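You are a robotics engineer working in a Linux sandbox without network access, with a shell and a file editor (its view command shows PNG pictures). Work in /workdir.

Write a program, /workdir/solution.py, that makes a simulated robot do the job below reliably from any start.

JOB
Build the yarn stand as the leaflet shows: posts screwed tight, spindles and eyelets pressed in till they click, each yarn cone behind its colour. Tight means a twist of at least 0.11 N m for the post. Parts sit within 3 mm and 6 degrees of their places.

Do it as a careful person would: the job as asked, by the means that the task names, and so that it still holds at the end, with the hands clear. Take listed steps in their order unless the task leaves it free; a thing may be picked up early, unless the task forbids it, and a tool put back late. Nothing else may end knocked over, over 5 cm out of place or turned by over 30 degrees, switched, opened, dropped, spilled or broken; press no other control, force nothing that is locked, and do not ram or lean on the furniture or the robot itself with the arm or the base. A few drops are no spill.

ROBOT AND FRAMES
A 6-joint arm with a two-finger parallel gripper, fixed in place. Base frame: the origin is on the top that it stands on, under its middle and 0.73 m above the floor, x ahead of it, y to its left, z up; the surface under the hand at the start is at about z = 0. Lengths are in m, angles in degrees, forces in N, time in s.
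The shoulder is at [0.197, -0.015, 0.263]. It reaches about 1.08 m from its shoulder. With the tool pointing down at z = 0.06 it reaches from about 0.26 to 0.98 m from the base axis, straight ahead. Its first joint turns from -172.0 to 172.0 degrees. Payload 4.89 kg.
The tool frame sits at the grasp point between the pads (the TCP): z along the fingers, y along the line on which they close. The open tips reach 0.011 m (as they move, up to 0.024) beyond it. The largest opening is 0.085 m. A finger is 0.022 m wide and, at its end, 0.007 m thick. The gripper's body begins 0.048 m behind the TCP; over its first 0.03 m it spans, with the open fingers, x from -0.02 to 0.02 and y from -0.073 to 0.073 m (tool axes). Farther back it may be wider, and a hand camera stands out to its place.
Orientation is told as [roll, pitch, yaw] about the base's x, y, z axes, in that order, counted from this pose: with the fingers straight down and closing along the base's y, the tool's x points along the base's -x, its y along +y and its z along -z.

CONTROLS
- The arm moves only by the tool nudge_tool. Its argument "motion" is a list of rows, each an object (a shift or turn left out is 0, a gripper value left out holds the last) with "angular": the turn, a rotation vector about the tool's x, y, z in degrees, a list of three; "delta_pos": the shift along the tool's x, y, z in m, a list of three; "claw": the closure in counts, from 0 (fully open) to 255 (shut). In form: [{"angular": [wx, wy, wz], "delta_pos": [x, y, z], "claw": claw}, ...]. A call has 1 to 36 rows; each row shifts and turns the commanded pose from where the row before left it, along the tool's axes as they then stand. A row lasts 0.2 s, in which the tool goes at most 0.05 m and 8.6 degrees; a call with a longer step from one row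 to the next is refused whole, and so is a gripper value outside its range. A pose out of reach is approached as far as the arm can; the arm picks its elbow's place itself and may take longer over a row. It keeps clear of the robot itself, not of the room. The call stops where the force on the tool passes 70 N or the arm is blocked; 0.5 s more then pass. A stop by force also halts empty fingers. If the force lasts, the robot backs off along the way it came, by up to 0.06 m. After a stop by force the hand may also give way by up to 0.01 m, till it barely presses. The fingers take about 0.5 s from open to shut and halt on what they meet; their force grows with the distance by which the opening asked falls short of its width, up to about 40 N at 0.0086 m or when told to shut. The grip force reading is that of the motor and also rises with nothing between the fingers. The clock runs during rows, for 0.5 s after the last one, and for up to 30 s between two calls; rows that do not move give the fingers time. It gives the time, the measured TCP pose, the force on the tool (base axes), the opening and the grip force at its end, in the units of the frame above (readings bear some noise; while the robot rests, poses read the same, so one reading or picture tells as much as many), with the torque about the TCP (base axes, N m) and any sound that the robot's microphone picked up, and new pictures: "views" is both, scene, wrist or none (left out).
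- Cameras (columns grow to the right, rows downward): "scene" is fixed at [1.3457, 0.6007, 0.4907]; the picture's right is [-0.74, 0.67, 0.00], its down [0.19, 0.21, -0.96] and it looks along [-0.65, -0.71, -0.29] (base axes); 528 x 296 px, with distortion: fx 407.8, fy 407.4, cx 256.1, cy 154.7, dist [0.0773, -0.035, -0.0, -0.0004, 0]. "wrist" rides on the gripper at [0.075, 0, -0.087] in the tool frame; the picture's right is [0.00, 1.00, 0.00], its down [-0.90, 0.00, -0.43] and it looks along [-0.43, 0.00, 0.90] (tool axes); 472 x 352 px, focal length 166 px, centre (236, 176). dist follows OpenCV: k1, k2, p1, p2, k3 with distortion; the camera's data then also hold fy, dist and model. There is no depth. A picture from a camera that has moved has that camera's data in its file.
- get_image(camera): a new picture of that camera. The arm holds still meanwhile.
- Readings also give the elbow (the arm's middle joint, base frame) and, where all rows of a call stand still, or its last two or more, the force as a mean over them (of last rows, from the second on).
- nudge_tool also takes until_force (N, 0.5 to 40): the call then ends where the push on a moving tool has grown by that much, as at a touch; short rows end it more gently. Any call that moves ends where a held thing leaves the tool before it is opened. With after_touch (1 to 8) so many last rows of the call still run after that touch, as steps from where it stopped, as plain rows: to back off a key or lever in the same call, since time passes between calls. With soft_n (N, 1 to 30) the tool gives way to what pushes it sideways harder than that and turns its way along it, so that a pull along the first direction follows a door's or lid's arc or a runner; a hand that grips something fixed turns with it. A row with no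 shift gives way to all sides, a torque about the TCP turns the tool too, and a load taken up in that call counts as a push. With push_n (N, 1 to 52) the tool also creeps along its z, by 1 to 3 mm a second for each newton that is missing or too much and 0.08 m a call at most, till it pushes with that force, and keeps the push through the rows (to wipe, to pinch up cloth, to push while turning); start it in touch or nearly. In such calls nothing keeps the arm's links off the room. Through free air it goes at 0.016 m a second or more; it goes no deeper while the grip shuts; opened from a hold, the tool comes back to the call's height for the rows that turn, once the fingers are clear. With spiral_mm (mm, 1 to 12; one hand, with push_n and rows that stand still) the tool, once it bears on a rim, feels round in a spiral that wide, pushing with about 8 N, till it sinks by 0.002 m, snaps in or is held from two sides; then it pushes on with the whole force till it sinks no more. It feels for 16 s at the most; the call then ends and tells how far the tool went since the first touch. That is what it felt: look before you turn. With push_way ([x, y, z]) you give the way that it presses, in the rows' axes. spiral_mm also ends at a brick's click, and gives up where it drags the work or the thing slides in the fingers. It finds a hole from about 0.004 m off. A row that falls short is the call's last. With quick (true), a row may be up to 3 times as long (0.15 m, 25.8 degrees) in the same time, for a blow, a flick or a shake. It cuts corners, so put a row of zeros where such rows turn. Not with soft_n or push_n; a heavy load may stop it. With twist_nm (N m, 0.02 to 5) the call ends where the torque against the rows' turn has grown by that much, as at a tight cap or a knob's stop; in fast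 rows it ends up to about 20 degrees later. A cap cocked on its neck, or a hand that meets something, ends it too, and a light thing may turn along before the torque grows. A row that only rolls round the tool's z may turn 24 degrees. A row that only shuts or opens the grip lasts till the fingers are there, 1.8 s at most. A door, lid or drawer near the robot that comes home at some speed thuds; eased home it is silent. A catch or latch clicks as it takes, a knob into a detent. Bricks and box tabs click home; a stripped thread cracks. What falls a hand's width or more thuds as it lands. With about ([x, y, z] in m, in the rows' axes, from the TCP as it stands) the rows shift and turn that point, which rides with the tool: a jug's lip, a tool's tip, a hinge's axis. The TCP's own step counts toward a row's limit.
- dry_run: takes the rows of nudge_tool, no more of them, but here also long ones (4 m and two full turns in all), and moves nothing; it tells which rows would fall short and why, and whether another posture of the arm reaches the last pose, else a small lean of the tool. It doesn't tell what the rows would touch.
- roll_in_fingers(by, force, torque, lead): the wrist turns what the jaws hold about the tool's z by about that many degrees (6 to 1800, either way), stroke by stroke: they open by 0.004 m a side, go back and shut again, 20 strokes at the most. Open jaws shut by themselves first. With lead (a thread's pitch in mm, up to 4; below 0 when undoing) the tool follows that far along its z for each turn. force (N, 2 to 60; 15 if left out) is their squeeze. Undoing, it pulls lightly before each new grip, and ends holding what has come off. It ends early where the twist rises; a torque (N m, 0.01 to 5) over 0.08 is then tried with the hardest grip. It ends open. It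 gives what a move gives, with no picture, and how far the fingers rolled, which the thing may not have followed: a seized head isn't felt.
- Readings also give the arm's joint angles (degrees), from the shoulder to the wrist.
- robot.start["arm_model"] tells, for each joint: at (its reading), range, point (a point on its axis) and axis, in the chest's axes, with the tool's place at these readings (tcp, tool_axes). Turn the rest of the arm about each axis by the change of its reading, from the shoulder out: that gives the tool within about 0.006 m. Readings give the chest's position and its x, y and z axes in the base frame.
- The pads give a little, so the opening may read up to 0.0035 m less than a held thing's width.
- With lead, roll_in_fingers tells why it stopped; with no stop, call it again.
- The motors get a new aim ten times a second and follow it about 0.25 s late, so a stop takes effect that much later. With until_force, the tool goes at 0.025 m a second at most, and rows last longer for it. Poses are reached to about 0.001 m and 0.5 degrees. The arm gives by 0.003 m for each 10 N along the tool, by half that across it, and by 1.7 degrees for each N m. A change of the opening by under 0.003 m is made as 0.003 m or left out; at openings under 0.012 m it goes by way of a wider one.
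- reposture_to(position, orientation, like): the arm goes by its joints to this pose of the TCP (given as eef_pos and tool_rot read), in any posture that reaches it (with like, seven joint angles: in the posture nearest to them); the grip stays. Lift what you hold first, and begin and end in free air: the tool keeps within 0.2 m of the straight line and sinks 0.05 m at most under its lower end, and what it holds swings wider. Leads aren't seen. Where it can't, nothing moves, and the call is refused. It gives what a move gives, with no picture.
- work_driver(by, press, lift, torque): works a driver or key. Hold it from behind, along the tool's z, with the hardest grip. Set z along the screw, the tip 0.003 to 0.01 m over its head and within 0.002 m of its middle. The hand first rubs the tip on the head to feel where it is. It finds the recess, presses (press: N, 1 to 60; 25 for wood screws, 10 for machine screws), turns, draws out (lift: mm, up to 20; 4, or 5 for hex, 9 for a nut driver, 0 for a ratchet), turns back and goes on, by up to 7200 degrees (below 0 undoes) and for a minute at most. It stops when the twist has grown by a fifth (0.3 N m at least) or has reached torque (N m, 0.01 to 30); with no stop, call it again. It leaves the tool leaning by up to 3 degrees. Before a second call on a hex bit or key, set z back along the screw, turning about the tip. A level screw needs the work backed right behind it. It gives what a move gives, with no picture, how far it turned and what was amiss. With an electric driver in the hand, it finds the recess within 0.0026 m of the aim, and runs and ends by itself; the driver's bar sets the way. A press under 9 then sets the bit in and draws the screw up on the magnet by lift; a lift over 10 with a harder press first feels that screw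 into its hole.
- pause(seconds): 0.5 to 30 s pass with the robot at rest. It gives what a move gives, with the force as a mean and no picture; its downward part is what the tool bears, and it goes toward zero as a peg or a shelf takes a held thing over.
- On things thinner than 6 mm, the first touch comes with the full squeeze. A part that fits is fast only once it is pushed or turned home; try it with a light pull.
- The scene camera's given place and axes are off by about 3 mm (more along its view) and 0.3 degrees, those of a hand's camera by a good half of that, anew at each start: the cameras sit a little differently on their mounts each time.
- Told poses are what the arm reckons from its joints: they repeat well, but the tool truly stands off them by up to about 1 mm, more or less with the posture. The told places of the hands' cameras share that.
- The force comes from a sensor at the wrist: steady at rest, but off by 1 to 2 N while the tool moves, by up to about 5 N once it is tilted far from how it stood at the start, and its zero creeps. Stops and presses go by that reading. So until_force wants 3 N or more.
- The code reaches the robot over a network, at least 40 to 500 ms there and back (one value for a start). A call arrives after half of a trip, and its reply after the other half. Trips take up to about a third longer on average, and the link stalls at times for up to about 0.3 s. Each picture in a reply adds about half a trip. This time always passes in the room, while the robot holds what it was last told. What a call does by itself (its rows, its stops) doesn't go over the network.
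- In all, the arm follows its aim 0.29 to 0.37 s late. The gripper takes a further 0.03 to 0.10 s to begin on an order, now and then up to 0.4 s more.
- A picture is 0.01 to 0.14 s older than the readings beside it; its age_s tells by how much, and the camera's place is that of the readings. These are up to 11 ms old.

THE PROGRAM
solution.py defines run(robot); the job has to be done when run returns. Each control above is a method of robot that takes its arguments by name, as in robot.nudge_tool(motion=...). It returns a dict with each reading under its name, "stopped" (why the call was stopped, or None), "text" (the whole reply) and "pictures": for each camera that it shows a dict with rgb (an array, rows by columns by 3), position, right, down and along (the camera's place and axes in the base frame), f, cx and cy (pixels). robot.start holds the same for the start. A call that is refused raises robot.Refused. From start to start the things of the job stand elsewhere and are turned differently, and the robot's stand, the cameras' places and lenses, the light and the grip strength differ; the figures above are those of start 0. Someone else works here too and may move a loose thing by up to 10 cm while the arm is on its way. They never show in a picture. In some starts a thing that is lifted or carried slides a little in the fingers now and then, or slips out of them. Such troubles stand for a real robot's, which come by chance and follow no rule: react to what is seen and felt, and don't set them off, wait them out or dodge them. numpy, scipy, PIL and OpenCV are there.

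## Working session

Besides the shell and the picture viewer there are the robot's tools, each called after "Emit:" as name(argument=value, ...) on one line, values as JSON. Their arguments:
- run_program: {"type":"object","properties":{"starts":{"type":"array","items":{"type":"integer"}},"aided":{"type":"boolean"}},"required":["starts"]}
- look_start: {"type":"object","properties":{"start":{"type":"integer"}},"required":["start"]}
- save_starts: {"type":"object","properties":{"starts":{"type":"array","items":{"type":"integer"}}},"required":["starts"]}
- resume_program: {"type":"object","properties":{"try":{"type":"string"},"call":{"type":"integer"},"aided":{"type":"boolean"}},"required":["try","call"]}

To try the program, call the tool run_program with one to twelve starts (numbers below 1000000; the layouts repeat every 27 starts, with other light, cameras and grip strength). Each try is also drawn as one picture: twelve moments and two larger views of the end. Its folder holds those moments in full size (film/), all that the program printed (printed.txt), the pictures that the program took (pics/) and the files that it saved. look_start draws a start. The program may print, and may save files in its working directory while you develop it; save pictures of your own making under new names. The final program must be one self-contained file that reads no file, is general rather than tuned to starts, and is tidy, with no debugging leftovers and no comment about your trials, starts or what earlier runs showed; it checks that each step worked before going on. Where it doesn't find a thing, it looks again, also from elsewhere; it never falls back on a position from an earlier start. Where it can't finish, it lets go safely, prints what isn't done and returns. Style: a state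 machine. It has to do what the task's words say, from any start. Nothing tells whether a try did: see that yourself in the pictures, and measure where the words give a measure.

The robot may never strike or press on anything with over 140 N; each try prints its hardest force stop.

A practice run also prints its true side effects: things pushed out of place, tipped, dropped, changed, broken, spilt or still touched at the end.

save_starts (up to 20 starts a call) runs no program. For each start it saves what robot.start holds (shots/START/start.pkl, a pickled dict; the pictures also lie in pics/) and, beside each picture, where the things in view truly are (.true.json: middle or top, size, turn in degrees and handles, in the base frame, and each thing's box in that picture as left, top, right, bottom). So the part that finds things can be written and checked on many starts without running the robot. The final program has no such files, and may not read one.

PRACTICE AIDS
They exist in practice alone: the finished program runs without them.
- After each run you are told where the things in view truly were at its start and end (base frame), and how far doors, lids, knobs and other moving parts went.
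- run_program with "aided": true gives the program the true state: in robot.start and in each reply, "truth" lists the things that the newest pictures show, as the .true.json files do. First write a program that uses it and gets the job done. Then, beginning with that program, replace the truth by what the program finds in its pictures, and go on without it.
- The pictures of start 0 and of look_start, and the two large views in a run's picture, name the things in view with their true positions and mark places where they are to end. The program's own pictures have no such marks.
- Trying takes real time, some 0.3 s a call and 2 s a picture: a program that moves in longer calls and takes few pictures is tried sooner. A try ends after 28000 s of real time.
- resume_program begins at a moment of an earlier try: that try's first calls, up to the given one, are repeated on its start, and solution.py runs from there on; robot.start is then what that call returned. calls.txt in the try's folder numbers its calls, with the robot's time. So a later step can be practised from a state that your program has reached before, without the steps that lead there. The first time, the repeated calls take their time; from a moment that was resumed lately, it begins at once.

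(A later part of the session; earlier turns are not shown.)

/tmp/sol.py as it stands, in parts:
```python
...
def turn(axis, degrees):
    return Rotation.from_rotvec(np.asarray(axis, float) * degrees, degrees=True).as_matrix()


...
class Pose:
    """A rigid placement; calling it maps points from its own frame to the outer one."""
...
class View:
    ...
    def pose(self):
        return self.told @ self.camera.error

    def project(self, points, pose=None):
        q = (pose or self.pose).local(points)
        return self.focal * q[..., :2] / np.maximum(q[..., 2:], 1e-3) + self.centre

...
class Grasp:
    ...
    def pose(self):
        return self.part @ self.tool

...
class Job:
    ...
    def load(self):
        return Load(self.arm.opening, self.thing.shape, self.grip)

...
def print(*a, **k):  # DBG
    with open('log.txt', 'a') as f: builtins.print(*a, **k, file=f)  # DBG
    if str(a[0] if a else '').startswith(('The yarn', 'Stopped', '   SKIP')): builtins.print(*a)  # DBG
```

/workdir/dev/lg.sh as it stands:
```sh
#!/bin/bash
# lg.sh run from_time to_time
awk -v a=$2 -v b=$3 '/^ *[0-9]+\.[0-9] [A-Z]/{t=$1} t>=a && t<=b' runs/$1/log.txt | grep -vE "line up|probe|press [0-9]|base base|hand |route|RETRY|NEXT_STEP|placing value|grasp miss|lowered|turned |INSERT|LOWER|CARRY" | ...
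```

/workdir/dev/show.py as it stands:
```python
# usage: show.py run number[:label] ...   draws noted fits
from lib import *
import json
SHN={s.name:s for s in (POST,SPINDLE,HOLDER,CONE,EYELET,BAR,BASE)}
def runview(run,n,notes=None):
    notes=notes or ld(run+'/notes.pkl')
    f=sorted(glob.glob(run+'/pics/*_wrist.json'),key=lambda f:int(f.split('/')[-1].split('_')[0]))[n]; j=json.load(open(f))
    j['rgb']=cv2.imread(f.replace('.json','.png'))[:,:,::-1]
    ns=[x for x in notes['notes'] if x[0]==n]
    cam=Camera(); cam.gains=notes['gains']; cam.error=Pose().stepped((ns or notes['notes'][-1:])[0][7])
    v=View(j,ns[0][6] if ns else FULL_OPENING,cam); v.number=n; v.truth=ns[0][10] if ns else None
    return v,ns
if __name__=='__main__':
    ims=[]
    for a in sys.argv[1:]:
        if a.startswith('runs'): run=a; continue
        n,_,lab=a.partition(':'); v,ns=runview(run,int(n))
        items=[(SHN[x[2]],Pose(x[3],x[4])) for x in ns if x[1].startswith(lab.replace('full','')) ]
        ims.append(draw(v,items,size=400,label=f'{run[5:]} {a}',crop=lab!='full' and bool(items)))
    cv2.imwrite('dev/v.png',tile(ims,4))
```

```bash
cd /workdir; dev/lg.sh 018_start22 2262 2790 130
```

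```text
2263.7 TAKE 
   #324 refit eyelet q 0.74 [-0.12 -0.01 -0.02  0.    0.    0.  ] err [-120.79   -1.04   -0.38]
   gripped 0.0220 of 0.0220 39.2 [-0.67  0.78  0.48] [-0.06 -0.04  0.02]
   ! 2274.7 thud None
   FLUNG after 11 of 12 at [ 745.88 -278.9   284.82]
   TROUBLE the eyelet slipped out of the fingers
2279.5 CHECK 
   #325 check eyelet q 0.36 [ 0.23 -0.71  1.08  0.3   0.17 -0.  ] err [-241.65 -120.27  165.66]
   #326 check eyelet q 0.37 [ 0.32 -1.48  2.53  0.6   0.15  0.  ] err [-240.4  -121.75  167.12]
   #327 check eyelet q 0.32 [-0.2   0.31  9.96 -0.13 -0.08 -0.  ] err [-241.17 -118.9   174.55]
   TROUBLE the eyelet is not at its place
2289.9 FIND eyelet at +105 mm
   found eyelet 0.74(0.906 -0.160) 0.70(0.945 -0.160) 0.68(0.986 -0.159) 0.52(0.860 -0.155) 0.52(0.966 -0.155) 0.49(0.926 -0.155)
   leads 0.77(0.780 -0.252) 0.68(1.094 -0.208) 0.67(1.092 -0.236) 0.66(1.116 -0.196) 0.65(1.096 -0.250) 0.60(1.106 -0.264)
   examined 0.49 0.73 0.73 lean 1 [ 776.26 -248.68   39.92]
   #336 examine eyelet q 0.73 err [-209.74  -89.68   19.92]
   grasp value -0.0055 tilt 28 op 0.042 roll 78 span 0.637
   #337 refit eyelet q 0.88 [0.04 0.57 0.01 0.   0.   0.  ] err [-209.71  -89.11   19.93]
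2357.0 TAKE 
   #338 refit eyelet q 0.82 [-0.04 -0.03 -0.07  0.    0.    0.  ] err [-209.73  -89.06   19.87]
   #339 refit eyelet q 0.82 [-0.25 -0.25 -0.04  0.    0.    0.  ] err [-209.93  -88.77   19.83]
   gripped 0.0000 of 0.0220 29.0 [-1.46  2.27  5.43] [ 0.03 -0.12  0.07]
   TROUBLE the fingers did not close on the eyelet
2370.1 FIND eyelet at +105 mm
   found eyelet 0.74(0.906 -0.160) 0.72(0.945 -0.160) 0.67(0.986 -0.160) 0.50(0.966 -0.155) 0.50(0.861 -0.165) 0.47(0.926 -0.155)
   leads 0.68(1.096 -0.240) 0.65(1.100 -0.204) 0.61(1.106 -0.264) 0.61(1.136 -0.194) 0.60(1.114 -0.198) 0.40(0.738 -0.228)
   examined 0.38 0.33 0.26 lean 67 [1094.38 -223.57   11.41]
   #348 examine eyelet q 0.38 err [108.38 -64.57  -8.59]
   examined 0.32 0.39 0.30 lean 59 [1095.61 -221.95    7.68]
   #351 examine eyelet q 0.39 err [109.61 -62.95 -12.32]
   examined 0.72 0.72 0.74 lean 50 [1093.39 -242.42   11.37]
   #354 examine eyelet q 0.74 err [107.39 -83.42  -8.63]
   grasp value 0.0225 tilt 0 op 0.042 roll -20 span 0.750
   #355 refit eyelet q 0.79 [-0.16 -0.04 -0.02  0.    0.    0.  ] err [-80.65  -1.34  -0.25]
2476.3 TAKE 
   #356 refit eyelet q 0.74 [0.07 0.17 0.   0.   0.   0.  ] err [-80.58  -1.18  -0.25]
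   gripped 0.0220 of 0.0220 39.0 [0.   1.06 0.23] [-0.12  0.03  0.02]
   #357 built in guide bar q 0.80 [ 0.56  0.14 -0.02 -0.    0.    0.03] err [-0.31 -0.07 -0.2 ]
   #358 built in guide bar q 0.73 [-1.11  0.01  0.04  0.   -0.02  0.03] err [-0.24 -0.07 -0.16]
   #359 built in guide bar q 0.75 [ 0.84  0.07  0.06 -0.   -0.03 -0.09] err [-0.78 -0.42 -0.1 ]
   #360 built in guide bar q 0.76 [-0.18 -0.07  0.09  0.   -0.03  0.08] err [-0.93 -0.16 -0.01]
   #361 built in guide bar q 0.76 [-0.12 -0.18  0.07  0.   -0.04 -0.  ] err [-1.14 -0.3   0.06]
   #362 built in guide bar q 0.71 [ 0.16  0.14  0.09  0.   -0.03  0.02] err [-1.25 -0.16  0.15]
   #363 built in guide bar q 0.72 [-1.07  0.07 -0.03  0.    0.01 -0.03] err [-1.14 -0.05  0.12]
   #364 built in guide bar q 0.73 [ 0.69 -0.33  0.06 -0.   -0.03 -0.08] err [-1.35 -0.44  0.18]
   #365 built in guide bar q 0.76 [ 0.11 -0.05 -0.07 -0.    0.01 -0.01] err [-1.25 -0.63  0.11]
   #366 built in guide bar q 0.76 [ 0.07  0.01 -0.01 -0.   -0.01  0.01] err [-1.12  0.47  0.1 ]
   #367 built in guide bar q 0.75 [-0.74  0.08 -0.01  0.   -0.    0.05] err [-0.8  -0.44  0.09]
   #368 built in guide bar q 0.74 [-0.35  0.01 -0.05 -0.    0.02 -0.04] err [-1.06 -0.56  0.04]
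   #369 built in guide bar q 0.73 [ 0.43 -0.2   0.01 -0.   -0.02  0.14] err [-1.   -0.72  0.05]
   #370 built in guide bar q 0.74 [-0.34  0.02  0.02 -0.   -0.02 -0.01] err [-0.93 -0.74  0.07]
   #371 built in guide bar q 0.74 [ 0.46 -0.02 -0.06  0.    0.    0.05] err [-1.19  0.19  0.01]
   #372 built in guide bar q 0.78 [ 0.72  0.07 -0.04  0.   -0.   -0.1 ] err [-1.06  0.31 -0.02]
   #373 built in guide bar q 0.77 [ 0.22 -0.11 -0.09  0.    0.01  0.07] err [-0.79  0.2  -0.11]
   #374 built in guide bar q 0.76 [ 0.11  0.07  0.02  0.   -0.02 -0.04] err [-1.    0.46 -0.09]
   #375 built in guide bar q 0.76 [-0.1  -0.   -0.07 -0.    0.01  0.02] err [-0.85  0.29 -0.17]
   #376 built in guide bar q 0.77 [ 0.05  0.07  0.03 -0.   -0.02 -0.1 ] err [-0.86  0.38 -0.14]
   #377 built in guide bar q 0.70 [ 0.14 -0.16  0.   -0.   -0.01  0.07] err [-0.68  0.22 -0.14]
   TROUBLE the eyelet does not go in
2702.4 FIND eyelet at +105 mm
   grasp value 0.0224 tilt 0 op 0.042 roll -19 span 0.751
   #379 refit eyelet q 0.83 [-0.84  0.29 -0.03  0.   -0.   -0.  ] err [-80.67  -0.82   0.15]
2703.8 TAKE 
   #380 refit eyelet q 0.72 [ 0.31 -0.15  0.    0.   -0.   -0.  ] err [-80.36  -0.97   0.15]
   gripped 0.0220 of 0.0220 39.1 [0.27 1.75 1.65] [-0.18 -0.02  0.04]
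   #381 built in guide bar q 0.84 [-0.05 -0.02 -0.07 -0.    0.   -0.08] err [-0.69  0.04 -0.21]
   #382 built in guide bar q 0.74 [-0.96  0.14  0.   -0.    0.    0.02] err [-0.67  0.16 -0.2 ]
2726.2 PRESS 
2741.1 CHECK 
   #383 check eyelet q 0.78 [-0.45 -0.33 -0.02  0.2  -0.35  0.  ] err [-240.95 -120.47  164.93]
2745.2 TAMP 
2767.7 CHECK 
   #384 check eyelet q 0.78 [-0.4  -0.49  1.08  0.28 -0.36  0.  ] err [-240.4  -120.79  166.02]
2767.7 FIND eyelet at +35 mm
   grasp value 0.0213 tilt 0 op 0.042 roll -19 span 0.790
   #385 refit eyelet q 0.77 [-0.01 -0.31  0.04  0.    0.    0.  ] err [-40.53  -0.5   -0.23]
2772.0 TAKE 
   #386 refit eyelet q 0.69 [-0.11  0.21  0.01  0.    0.    0.  ] err [-40.64  -0.29  -0.22]
   gripped 0.0220 of 0.0220 38.4 [-0.42  1.23  0.05] [-0.16 -0.01  0.02]
   ! 2782.7 thud None
   FLUNG after 10 of 14 at [ 777.4  -234.86  226.08]
   TROUBLE the eyelet slipped out of the fingers
2785.0 FIND eyelet at +35 mm
   found eyelet 0.70(0.987 -0.160) 0.51(0.860 -0.155) 0.46(0.712 -0.386) 0.42(0.902 -0.165) 0.42(0.941 -0.165) 0.41(0.967 -0.155)
   leads 0.71(0.922 -0.228) 0.63(1.130 -0.194) 0.62(1.084 -0.216) 0.38(0.778 -0.256) 0.38(0.808 -0.398) 0.36(0.786 -0.392)
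   examined 0.75 0.76 0.75 lean 64 [ 923.06 -231.57   17.67]
   #395 examine eyelet q 0.76 err [-62.94 -71.57  -2.33]
   grasp value 0.0205 tilt 10 op 0.042 roll -139 span 0.751
   #396 refit eyelet q 0.62 [ 0.02 -0.17  0.13 -0.41 -0.54 -0.  ] err [-62.88 -71.45  -2.21]
```

```bash
cd /workdir; awk -v a=2476 -v b=2768 '/^ *[0-9]+\.[0-9] [A-Z]/{t=$1} t>=a && t<=b' runs/018_start22/log.txt | grep -E "probe|hand |press |placing|!" | cut -c1-130 | awk 'NR<=9 || NR>58' | head -50; grep -n "EYELET = " -B3 -A3 dev/src/b_shapes.py; python dev/show.py runs/018_start22 334:full 336 337 338 338:full 357:hand 360:hand 381:hand
```

```text
   placing value 0.0077
   in hand 0.72 0.73 0.73 0
   #357 hand eyelet q 0.72 [ 0.22 -0.11  0.27 -0.01 -0.04  0.  ] err [-241.45 -119.13  264.63]
   in hand 0.79 0.80 0.00 0
   #358 hand eyelet q 0.79 [ 0.22 -0.05  0.26 -0.   -0.07  0.  ] err [-241.4  -119.9   185.86]
   probe [0. 0.] height 8.2 miss [-0.18 -0.19] [0.4 0.7 0.3]
   probe [0. 0.] height 7.2 miss [-0.28  0.01] [ 0.7  0.2 -0.7]
   in hand 0.79 0.79 0.00 0
   #359 hand eyelet q 0.79 [ 0.22 -0.06  0.27 -0.   -0.06  0.  ] err [-241.4  -119.93  185.41]
   probe [ 1.91 -1.1 ] height 7.7 miss [-2.13  1.07] [-0.3  1.5  0.3]
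   in hand 0.80 0.80 0.00 0
   #372 hand eyelet q 0.80 [ 0.23 -0.07  0.27 -0.   -0.06  0.  ] err [-242.21 -120.32  185.19]
   probe [3.3 0. ] height 9.2 miss [-3.7   0.04] [-0.4  1.5  0. ]
   probe [3.3 0. ] height 9.2 miss [-3.7  -0.06] [-0.1  1.2  0.5]
   in hand 0.80 0.00 0.00 0
   #373 hand eyelet q 0.80 [ 0.23 -0.06  0.27 -0.   -0.06 -0.  ] err [-242.19 -120.32  185.11]
   probe [-3.3  0. ] height 9.2 miss [ 3.36 -0.4 ] [-0.3  1.1  0.3]
   probe [-3.3  0. ] height 9.2 miss [ 3.26 -0.4 ] [-0.2  1.2  0.3]
   in hand 0.78 0.79 0.00 0
   #374 hand eyelet q 0.78 [ 0.25 -0.07  0.29 -0.   -0.07 -0.  ] err [-241.81 -119.53  185.2 ]
   probe [1.65 2.86] height 9.0 miss [-1.56 -1.77] [-0.1  1.2  0.6]
   probe [1.65 2.86] height 9.0 miss [-1.56 -1.77] [-0.2  1.1  0.8]
   in hand 0.79 0.80 0.00 0
   #375 hand eyelet q 0.79 [ 0.23 -0.06  0.28 -0.   -0.05  0.  ] err [-241.49 -120.21  185.31]
   probe [-1.65 -2.86] height 9.1 miss [1.61 2.71] [0.2 1.1 0.2]
   probe [-1.65 -2.86] height 9.1 miss [1.51 2.81] [0.2 1.3 0.5]
   in hand 0.78 0.79 0.00 0
   #376 hand eyelet q 0.78 [ 0.22 -0.07  0.27 -0.   -0.06 -0.  ] err [-241.4 -120.3  185.2]
   probe [-1.65  2.86] height 9.1 miss [ 1.91 -2.85] [-0.1  0.9  0.6]
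   probe [-1.65  2.86] height 9.1 miss [ 1.81 -2.75] [-0.4  1.   0.7]
   in hand 0.78 0.79 0.00 0
   #377 hand eyelet q 0.78 [ 0.24 -0.08  0.29 -0.   -0.07  0.  ] err [-241.58 -120.01  184.91]
   probe [ 1.65 -2.86] height 9.1 miss [-1.34  3.08] [-0.3  1.4  0.2]
   probe [ 1.65 -2.86] height 9.1 miss [-1.44  3.18] [-0.3  1.3  0.7]
   in hand 0.84 0.00 0.00 0
   #378 hand eyelet q 0.84 [ 0.15 -0.01  0.23 -0.   -0.02 -0.  ] err [-80.65  -0.99  20.57]
   placing value 0.0074
   in hand 0.71 0.72 0.72 0
   #381 hand eyelet q 0.71 [ 0.46 -0.11  0.41 -0.   -0.05 -0.  ] err [-241.36 -120.06  264.82]
   in hand 0.80 0.80 0.00 0
   #382 hand eyelet q 0.80 [ 0.48 -0.06  0.41 -0.   -0.07  0.  ] err [-241.8  -120.01  185.12]
   probe [0. 0.] height 8.1 miss [-0.23 -0.28] [ 0.2  0.9 -0.1]
   probe [0. 0.] height 0.3 miss [-0.33 -0.02] [-0.1  1.2  1.4]
   press 4.0 z 0.7 [-1.3  1.6  8.3] False
   press 6.5 z 0.7 [-1.1  1.1 13.8] False
   press 9.0 z 0.7 [-1.6  3.6 17.9] False
   press 11.5 z 0.6 [-1.8  3.1 22.9] False
   press 14.0 z 0.6 [-4.9  2.9 27. ] False
   press 16.5 z 0.0 [-5.8  3.7 29.5] False
   press 19.0 z -0.8 [-6.3  3.8 32.8] False
131-    'yarn cone', [(0.0265, 0), (0.0272, 0.0045), (0.0236, 0.0405), (0.0188, 0.077), (0.0101, 0.0771),
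132-                  (0.0094, 0.0847)],
133-    [(0.0272, 0.0045), (0.0185, 0.077), (0.0094, 0.0847), (0.0078, 0.0847)])
134:EYELET = Round(
135-    'eyelet', [(0.006, 0), (0.006, 0.0087), (0.0109, 0.0088), (0.0109, 0.0168), (0.0092, 0.019)],
136-    [(0.006, 0), (0.0027, 0), (0.0109, 0.0088), (0.0109, 0.0168), (0.0092, 0.019), (0.0028, 0.019)])
137-
```

View /workdir/dev/v.png

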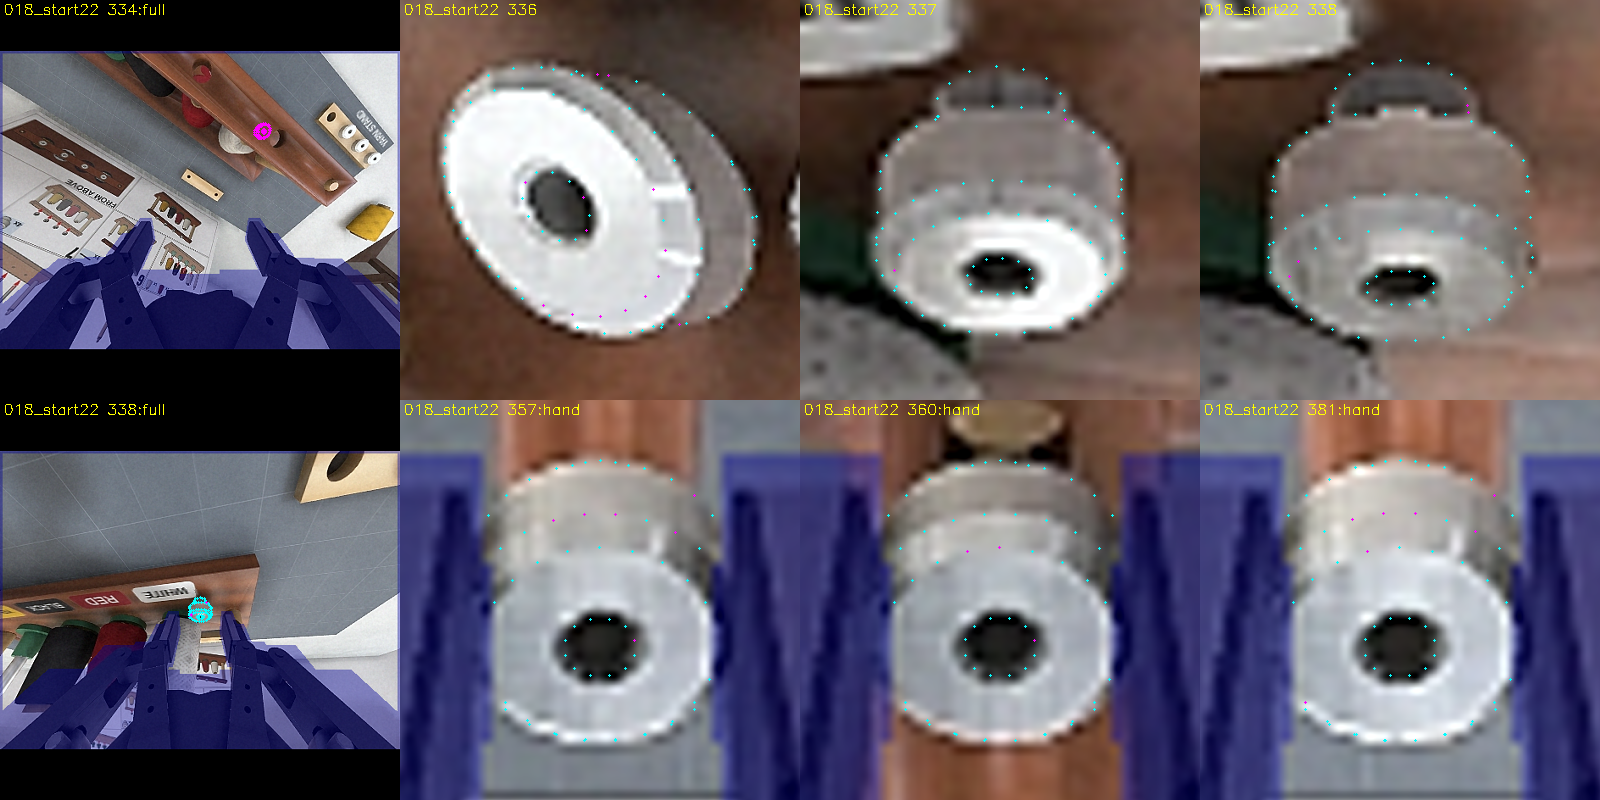

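```bash
cd /workdir; cat > dev/t_ins.py <<'E'
import glob,re,sys,collections
for pat in sys.argv[1:]:
  for f in sorted(glob.glob(f'/workdir/runs/{pat}_start*/log.txt')):
    part=None; out=[]; cur=None
    for l in open(f):
        m=re.match(r' *([\d.]+) ([A-Z_]+) (.*)',l)
        if m:
            if m[2]=='FIND': part=[w for w in ('post','spindle','holder','cone','bar','eyelet') if w in m[3]][0]
            if m[2]=='INSERT': cur=[part,[],[],'']; out.append(cur)
            if m[2]=='TAMP' and cur: cur[3]+='T'
        m=re.match(r' *probe \[(.*?)\] height (-?[\d.]+)',l)
        if m and cur: cur[1].append(float(m[2]))
        m=re.match(r' *press .*\[(.*)\] (\w+)',l)
        if m and cur and not cur[3]: cur[2].append((float(m[1].split()[2]),m[2]))
    print(f.split('/')[-2], ' '.join('%s%s%s%s'%(p[0],h[:4] if len(h)>1 else '', '/%.0f%s'%(max(x[0] for x in pr),pr[-1][1][0]) if pr and (t or p=='eyelet') else '',t) for p,h,pr,t in out if len(h)>1 or t or p=='eyelet'))
E
python dev/t_ins.py 015 016 017 018 | cut -c1-260; awk -v a=2726 -v b=2768 '/^ *[0-9]+\.[0-9] [A-Z]/{t=$1} t>=a && t<=b' runs/018_start22/log.txt | grep -E "press |!|TAMP" | cut -c1-130
```

```text
015_start0 s[9.5, 0.9] e[13.8, 13.8, 13.8, 13.8] e[11.2, 10.7, 11.7, 11.8] e[13.9, 13.9, 13.9, 13.9] e[14.4, 14.5, 14.4, 14.4] e[14.0, 14.0, 13.7, 13.7] e[13.9, 13.9, 13.6, 13.6] e
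015_start11 e e[8.8, 2.9] e e[9.8, 3.7]
015_start12 p[8.1, 5.1] s[10.0, 1.7] e e[10.1, 9.4, 3.7] e[10.0, 3.9] e
015_start13 p[8.7, 5.1] s[10.3, 1.2] e[9.5, 9.5, 9.3, 9.3] e[9.5, 9.6, 9.3, 9.3] e[9.6, 9.5, 9.0, 9.0] e
015_start17 s[10.6, 1.7] s[9.9, 1.4] b[20.3, 19.8, 19.5, 19.3] e[14.9, 14.8, 14.6, 14.6]
015_start20 s[10.0, 1.6] s[10.5, 1.9] e e[10.5, 10.3, 9.5, 9.5] e e[10.9, 10.8, 10.5, 10.5]
015_start25 s[7.4, 1.1]
015_start3 s[10.4, 1.6] e e e[9.2, 9.3, 9.4, 3.0] e[9.7, 3.6]
015_start4 s[10.6, 1.9] h[77.0, 63.2] e e[9.5, 9.5, 10.4, 10.3]
015_start5 s[10.4, 2.1] e[9.4, 3.3] e[14.2, 14.1, 14.2, 14.2] e e
015_start7 s[10.1, 1.5] s[9.9, 1.7] e[10.3, 9.9, 11.2, 11.2] e[13.5, 13.5, 13.3, 13.3] e[11.1, 11.1, 11.3, 11.3] e[11.0, 11.0, 11.3, 11.3] e[13.8, 13.8, 14.1, 14.1] e[11.2, 11.2, 11.5, 11.5] e[13.3, 13.3, 13.5, 13.5]
015_start9 s[11.2, 10.8, 10.0, 1.2] s[14.3, 5.6] s[10.0, 1.8] s[10.1, 3.4] b[12.2, 4.3] e[13.8, 13.8, 13.5, 13.5] e[10.2, 10.3, 10.1, 9.7] e[10.8, 10.6, 3.5] e[10.9, 11.0, 10.1, 10.2]
016_start0 s[9.3, 2.1] h[80.7, 67.6] e/25T e/23T e[7.9, 7.6, 7.7, 1.4]/18T e/13T
016_start10 
016_start14 
016_start17 e/19T e/23T e/17T e[8.8, 8.8, 8.4, 8.2]/12T
016_start2 
016_start20 s[10.4, 1.3] s[10.0, 2.3] e[8.2, 7.5, 7.3, 1.9]/15T e[8.1, 7.7, 7.5, 7.5]/22T e[8.1, 8.0, 9.1, 8.7]/17T e/24T
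016_start21 
016_start23 
016_start25 e/15T e[7.5, 7.1, 8.0, 7.7]/18T e[8.1, 7.8, 7.1, 1.2]/23T e[7.1, 1.3]/24T
016_start4 p[11.1, 10.9, 6.2] s[9.9, 2.4] e/47FTT e[8.9, 8.2, 8.3, 0.4]/48FTT e[8.0, 7.5, 7.9, 8.0]/54FTT e/53FTT
016_start6 
016_start9 s[10.8, 1.8] h[76.8, 64.0] h[75.6, 63.3] e[8.1, 8.1, 8.6, 8.1]/25T e[9.5, 8.6, 8.8, 8.9] e[8.9, 8.8, 9.7, 9.7]/16T e/24T e[8.6, 2.2]/19T
017_start1 p[7.2, 4.4] s[12.0, 11.8, 2.9]TT s[13.0, 13.0, 2.3]T sT s[10.3, 1.7]
017_start10 s[12.4, 12.3, 1.4]T sT s[11.1, 1.9]
017_start12 e/14T e[9.6, 9.6, 9.4, 9.4]/8T
017_start14 
017_start15 
017_start17 s[10.2, 2.6] e[8.2, 7.6, 1.7]/20T e/23T e[6.9, 6.9, 7.5, 7.5]/14T e/15T
017_start19 p[9.8, 9.8, 9.8, 9.8]
017_start2 s[9.9, 2.3]
017_start21 
017_start23 e/22T e[9.5, 9.6, 10.1, 10.1]/51FT e/17T
017_start6 sT s[9.7, 0.7] sT sT
017_start8 sT sT
018_start0 s[9.8, 2.1] h[72.5, 63.0]
018_start11 e/19T e[8.5, 8.5, 1.7]/18T e[6.8, 1.5]/15T
018_start13 s[9.3, 3.0]
018_start16 
018_start18 s[11.9, 11.9, 11.8, 11.8]T
018_start22 e[8.2, 7.2, 7.7, 7.4] e[8.1, 0.3]/46FT e/49FT e/52FT
018_start24 
018_start26 s[9.9, 2.0] h[74.5, 65.6]
018_start3 
018_start5 s[9.7, 1.3]
018_start7 sT s[13.1, 13.3, 4.1] sT
018_start9 s[10.3, 2.1]
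   press 4.0 z 0.7 [-1.3  1.6  8.3] False
   press 6.5 z 0.7 [-1.1  1.1 13.8] False
   press 9.0 z 0.7 [-1.6  3.6 17.9] False
   press 11.5 z 0.6 [-1.8  3.1 22.9] False
   press 14.0 z 0.6 [-4.9  2.9 27. ] False
   press 16.5 z 0.0 [-5.8  3.7 29.5] False
   press 19.0 z -0.8 [-6.3  3.8 32.8] False
   press 21.5 z -0.8 [-5.1  5.3 36.8] False
   press 24.0 z -0.8 [-6.4  6.3 42.6] False
   press 26.5 z -0.8 [-5.1  4.7 46.1] False
2745.2 TAMP 
   press 4.0 z 0.0 [-0.3  0.6  7.8] False
   press 6.5 z 0.0 [-2.5  2.1 11.9] False
   press 9.0 z -0.1 [-2.1  1.5 17.3] False
   press 11.5 z -0.1 [-2.9  1.8 21.2] False
   press 14.0 z -0.1 [-3.7  2.2 25.2] False
   press 16.5 z -0.1 [-5.2  3.1 31.1] False
   press 19.0 z -0.1 [-6.1  3.7 35. ] False
   press 21.5 z -0.1 [-7.5  4.6 41. ] False
   press 24.0 z 0.1 [-8.2  4.9 44.6] False
   press 26.5 z 0.0 [-9.   5.5 48.4] False
```

```bash
cd /workdir; ls runs/016_start4 runs/018_start22; for r in 016_start4 017_start23 018_start22; do echo $r; grep -E "TROUBLE|guide bar q" runs/$r/log.txt | grep -v "built in" | grep -i bar | cut -c1-130; done
```

```text
runs/016_start4:
calls.txt
film
film.png
log.txt
notes.pkl
pics
printed.txt
solution.py

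runs/018_start22:
calls.txt
film
film.png
log.txt
notes.pkl
pics
printed.txt
solution.py
016_start4
   #87 refit guide bar q 0.96 [ 0.38  0.4   0.08  0.    0.   -0.03] err [0.02 0.77 0.01]
   #88 refit guide bar q 0.88 [0.3  0.23 0.03 0.   0.   0.  ] err [-0.35  0.83  0.04]
   #89 refit guide bar q 0.81 [-0.23  0.23  0.17 -0.    0.   -0.05] err [-0.34  1.15  0.2 ]
   TROUBLE the guide bar slipped out of the fingers
   #94 refit guide bar q 0.87 [ 0.02  0.36 -0.06  0.    0.    0.04] err [ 0.45 -0.05  0.1 ]
   #95 refit guide bar q 0.82 [-0.09  0.1  -0.46  0.   -0.   -0.02] err [ 0.44 -0.18 -0.35]
   #96 refit guide bar q 0.83 [-0.14  0.   -1.59 -2.14  0.84  0.01] err [ 0.09 -0.2  -1.94]
   #97 hand guide bar q 0.78 [ 0.38 -0.04  0.2  -0.   -0.12 -0.14] err [-0.3  -0.03 -1.66]
   #98 hand guide bar q 0.77 [ 0.39 -0.04  0.23 -0.   -0.06 -0.08] err [ 0.31  0.41 -1.75]
   #99 check guide bar q 0.73 [-0.09 -0.2   0.08 -0.04 -0.48  0.06] err [-0.38  0.49 -0.14]
017_start23
   #20 refit guide bar q 0.94 [-0.45 -0.12 -0.47  0.   -0.   -0.09] err [-0.26 -0.34 -0.6 ]
   #21 refit guide bar q 0.92 [-0.27  0.22 -0.07 -0.    0.   -0.03] err [-0.53 -0.12 -0.67]
   #22 refit guide bar q 0.89 [-0.16 -0.13  0.18 -0.    0.   -0.  ] err [-0.69 -0.25 -0.49]
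   #23 hand guide bar q 0.77 [ 0.51  0.07  0.46 -0.01 -0.    0.04] err [-0.76  0.38 -0.68]
   #24 hand guide bar q 0.78 [ 0.52  0.09  0.51 -0.01  0.02  0.04] err [-0.24 -0.39 -0.72]
   #25 check guide bar q 0.80 [ 0.27 -0.49  0.21 -0.04  0.46 -0.01] err [-0.7   0.13  0.07]
018_start22
   #274 refit guide bar q 0.96 [ 0.26 -0.6  -0.18 -0.   -0.   -0.04] err [ 0.25 -0.53 -0.44]
   #275 refit guide bar q 0.88 [-0.12  0.09  0.13 -0.   -0.    0.01] err [ 0.13 -0.44 -0.31]
   #276 refit guide bar q 0.80 [-0.24  0.08  0.29 -0.    0.   -0.1 ] err [-0.1  -0.36 -0.03]
   TROUBLE the guide bar slipped out of the fingers
   #277 check guide bar q 0.35 [ 1.31 -0.24 -2.73  0.01  0.11 -0.02] err [ -22.8  -134.8   159.08]
   #278 check guide bar q 0.32 [ 0.81  0.34 -6.19  0.   -0.84  0.22] err [ -22.91 -133.1   155.63]
   #279 check guide bar q 0.31 [ 1.33  0.25 -1.31  0.03 -0.57 -0.  ] err [ -22.13 -133.8   160.51]
   TROUBLE the guide bar is not at its place
   #286 refit guide bar q 0.87 [-0.04  0.25 -0.37  0.    0.   -0.06] err [-0.47  0.2  -0.45]
   #287 refit guide bar q 0.82 [-0.13  0.12  0.31 -0.   -0.    0.02] err [-0.36  0.07 -0.13]
   #288 refit guide bar q 0.81 [-0.32 -0.06 -1.92 -0.    0.   -0.05] err [-0.68  0.03 -2.06]
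   TROUBLE the guide bar slipped out of the fingers
   #289 check guide bar q 0.31 [-0.02  0.11  2.27  0.01 -0.65  0.24] err [ -3.39 -47.34 142.09]
   #290 check guide bar q 0.27 [ 1.07  1.35 -1.    0.   -0.52  0.09] err [ -0.93 -47.71 138.81]
   #291 check guide bar q 0.33 [ 0.83  0.73 -3.57 -0.04 -0.35  0.42] err [ -1.06 -46.51 136.25]
   TROUBLE the guide bar is not at its place
   TROUBLE the guide bar is hemmed in
   #304 refit guide bar q 0.85 [-0.15 -0.5  -0.58  2.33 -0.02 -0.15] err [-0.23 -0.78 -0.48]
   #305 refit guide bar q 0.74 [-0.1   0.49  1.12  0.   -0.    0.12] err [-0.32 -0.29  0.64]
   #306 refit guide bar q 0.68 [ 0.36 -0.2  -0.74 -0.    0.    0.06] err [ 0.03 -0.49 -0.1 ]
   TROUBLE the guide bar slipped out of the fingers
   #307 check guide bar q 0.35 [ 1.09 -0.32  1.   -0.01  0.74 -0.08] err [  15.39 -120.74  162.82]
   #308 check guide bar q 0.27 [ 0.8  -0.37 -0.75 -0.12 -0.36 -0.06] err [  14.96 -120.13  161.07]
   #309 check guide bar q 0.30 [ 0.85 -0.63 -1.68 -0.19 -0.7  -0.14] err [  15.42 -120.16  160.14]
   TROUBLE the guide bar is not at its place
   #316 refit guide bar q 0.86 [ 0.08 -0.2  -1.41 -0.   -0.   -0.09] err [-0.23 -0.38 -1.1 ]
   #317 refit guide bar q 0.87 [-0.03  0.14  0.66 -6.31 -0.43  0.  ] err [-0.18 -1.01 -0.39]
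   #318 refit guide bar q 0.82 [-0.25 -0.16 -0.93  6.31  0.43 -0.09] err [-0.5  -0.52 -1.34]
   #319 refit guide bar q 0.80 [ 0.14 -0.02  0.14  0.   -0.    0.02] err [-0.36 -0.53 -1.2 ]
   #320 hand guide bar q 0.77 [ 0.29 -0.43  0.    0.   -0.01 -0.05] err [-0.23 -0.78 -1.08]
   #321 hand guide bar q 0.75 [ 0.38 -0.48  0.02  0.    0.03 -0.06] err [-0.21 -0.74 -0.83]
   #322 check guide bar q 0.78 [ 0.    0.19 -0.17 -0.13 -0.33 -0.06] err [ 0.2   0.41 -0.35]
```

```bash
cd /workdir; python - <<'E'
import pickle
for r,ns in (('016_start4',(87,94,99,103,120)),('018_start22',(274,286,304,316,322,384))):
    N=pickle.load(open(f'runs/{r}/notes.pkl','rb'))['notes']
    for n in ns:
        for x in N:
            if x[0]==n:
                print(r,n,[{k:v for k,v in t.items() if k not in('box','name')} for t in x[10] if 'bar' in t['name']]); break
E
```

```text
016_start4 87 [{'centre': [0.633, -0.342, 0.015], 'size': [0.37, 0.03, 0.014], 'yaw': 133.0, 'tilt': 0, 'foot_top_z': [0.008, 0.022]}]
016_start4 94 [{'centre': [0.627, -0.349, 0.015], 'size': [0.37, 0.03, 0.014], 'yaw': 135.0, 'tilt': 180, 'foot_top_z': [0.008, 0.022]}]
016_start4 99 [{'centre': [0.54, -0.438, 0.177], 'size': [0.37, 0.03, 0.014], 'yaw': 135.0, 'tilt': 180, 'foot_top_z': [0.17, 0.184]}]
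016_start4 103 [{'centre': [0.54, -0.438, 0.177], 'size': [0.37, 0.03, 0.014], 'yaw': 135.0, 'tilt': 180, 'foot_top_z': [0.17, 0.184]}]
016_start4 120 [{'centre': [0.542, -0.44, 0.177], 'size': [0.37, 0.03, 0.014], 'yaw': 135.0, 'tilt': 180, 'foot_top_z': [0.17, 0.184]}]
018_start22 274 [{'centre': [0.635, -0.157, 0.015], 'size': [0.37, 0.03, 0.014], 'yaw': -180.0, 'tilt': 0, 'foot_top_z': [0.008, 0.022]}]
018_start22 286 [{'centre': [0.664, -0.145, 0.015], 'size': [0.37, 0.03, 0.014], 'yaw': 176.0, 'tilt': 180, 'foot_top_z': [0.008, 0.022]}]
018_start22 304 [{'centre': [0.593, -0.234, 0.037], 'size': [0.37, 0.03, 0.014], 'yaw': 178.0, 'tilt': 180, 'foot_top_z': [0.03, 0.044]}]
018_start22 316 [{'centre': [0.626, -0.159, 0.015], 'size': [0.37, 0.03, 0.014], 'yaw': -177.0, 'tilt': 180, 'foot_top_z': [0.008, 0.022]}]
018_start22 322 [{'centre': [0.64, -0.279, 0.177], 'size': [0.37, 0.03, 0.014], 'yaw': -180.0, 'tilt': 180, 'foot_top_z': [0.17, 0.184]}]
018_start22 384 [{'centre': [0.641, -0.28, 0.177], 'size': [0.37, 0.03, 0.014], 'yaw': 180.0, 'tilt': 180, 'foot_top_z': [0.17, 0.184]}]
```

```bash
cd /workdir; cat > dev/t_face.py <<'E'
from show import *
def face(run,n,label='refit',res=0.00035):
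    v,ns=runview('/workdir/runs/'+run,n); x=[x for x in ns if x[2]=='guide bar'][0]; pose=Pose(x[3],x[4])
    if pose.R[0,0]<0: pose=pose@Pose(R=turn(Z,180))
    g=np.stack(np.meshgrid(np.arange(-.192,.192,res),np.arange(.02,-.02,-res)),-1); g=np.concatenate([g,0*g[...,:1]],-1)
    px=v.project(pose(g)).astype(np.float32)
    im=cv2.remap(np.clip(v.rgb,0,255).astype(np.uint8)[:,:,::-1],px,None,cv2.INTER_CUBIC).copy()
    t=[t['tilt'] for t in x[10] or [] if 'bar' in t['name']]
    cv2.putText(im,f'{run} #{n} {t}',(3,12),0,0.45,(0,255,255),1); return im
if __name__=='__main__':
    ims=[face(*a) for a in (('016_start4',87),('016_start4',94),('016_start4',88),('016_start4',95),('018_start22',274),('018_start22',286),('018_start22',304),('018_start22',316),('018_start22',275),('018_start22',287))]
    cv2.imwrite('/workdir/dev/v.png',np.vstack(ims))
E
cd dev; python t_face.py; grep -n "BAR = \|class Board" -A4 src/b_shapes.py | head -30
```

```text
63:class Board(Box):
64-    """A flat box with marks on its top face, which lies at z = 0."""
65-
66-    def __init__(self, name, low, high, marks=(), spacing=0.012):
67-        super().__init__(low, high)
--
116:BAR = Board(
117-    'guide bar', (-0.185, -0.015, -0.014), (0.185, 0.015, 0),
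118-    [circle((u, 0, 0), 0.0063, 18) for u in CONE_PLACES]
119-    + [circle((u, 0, 0), 0.005, 14) for u in POST_PLACES], spacing=0.008)
120-POST = Round(
```

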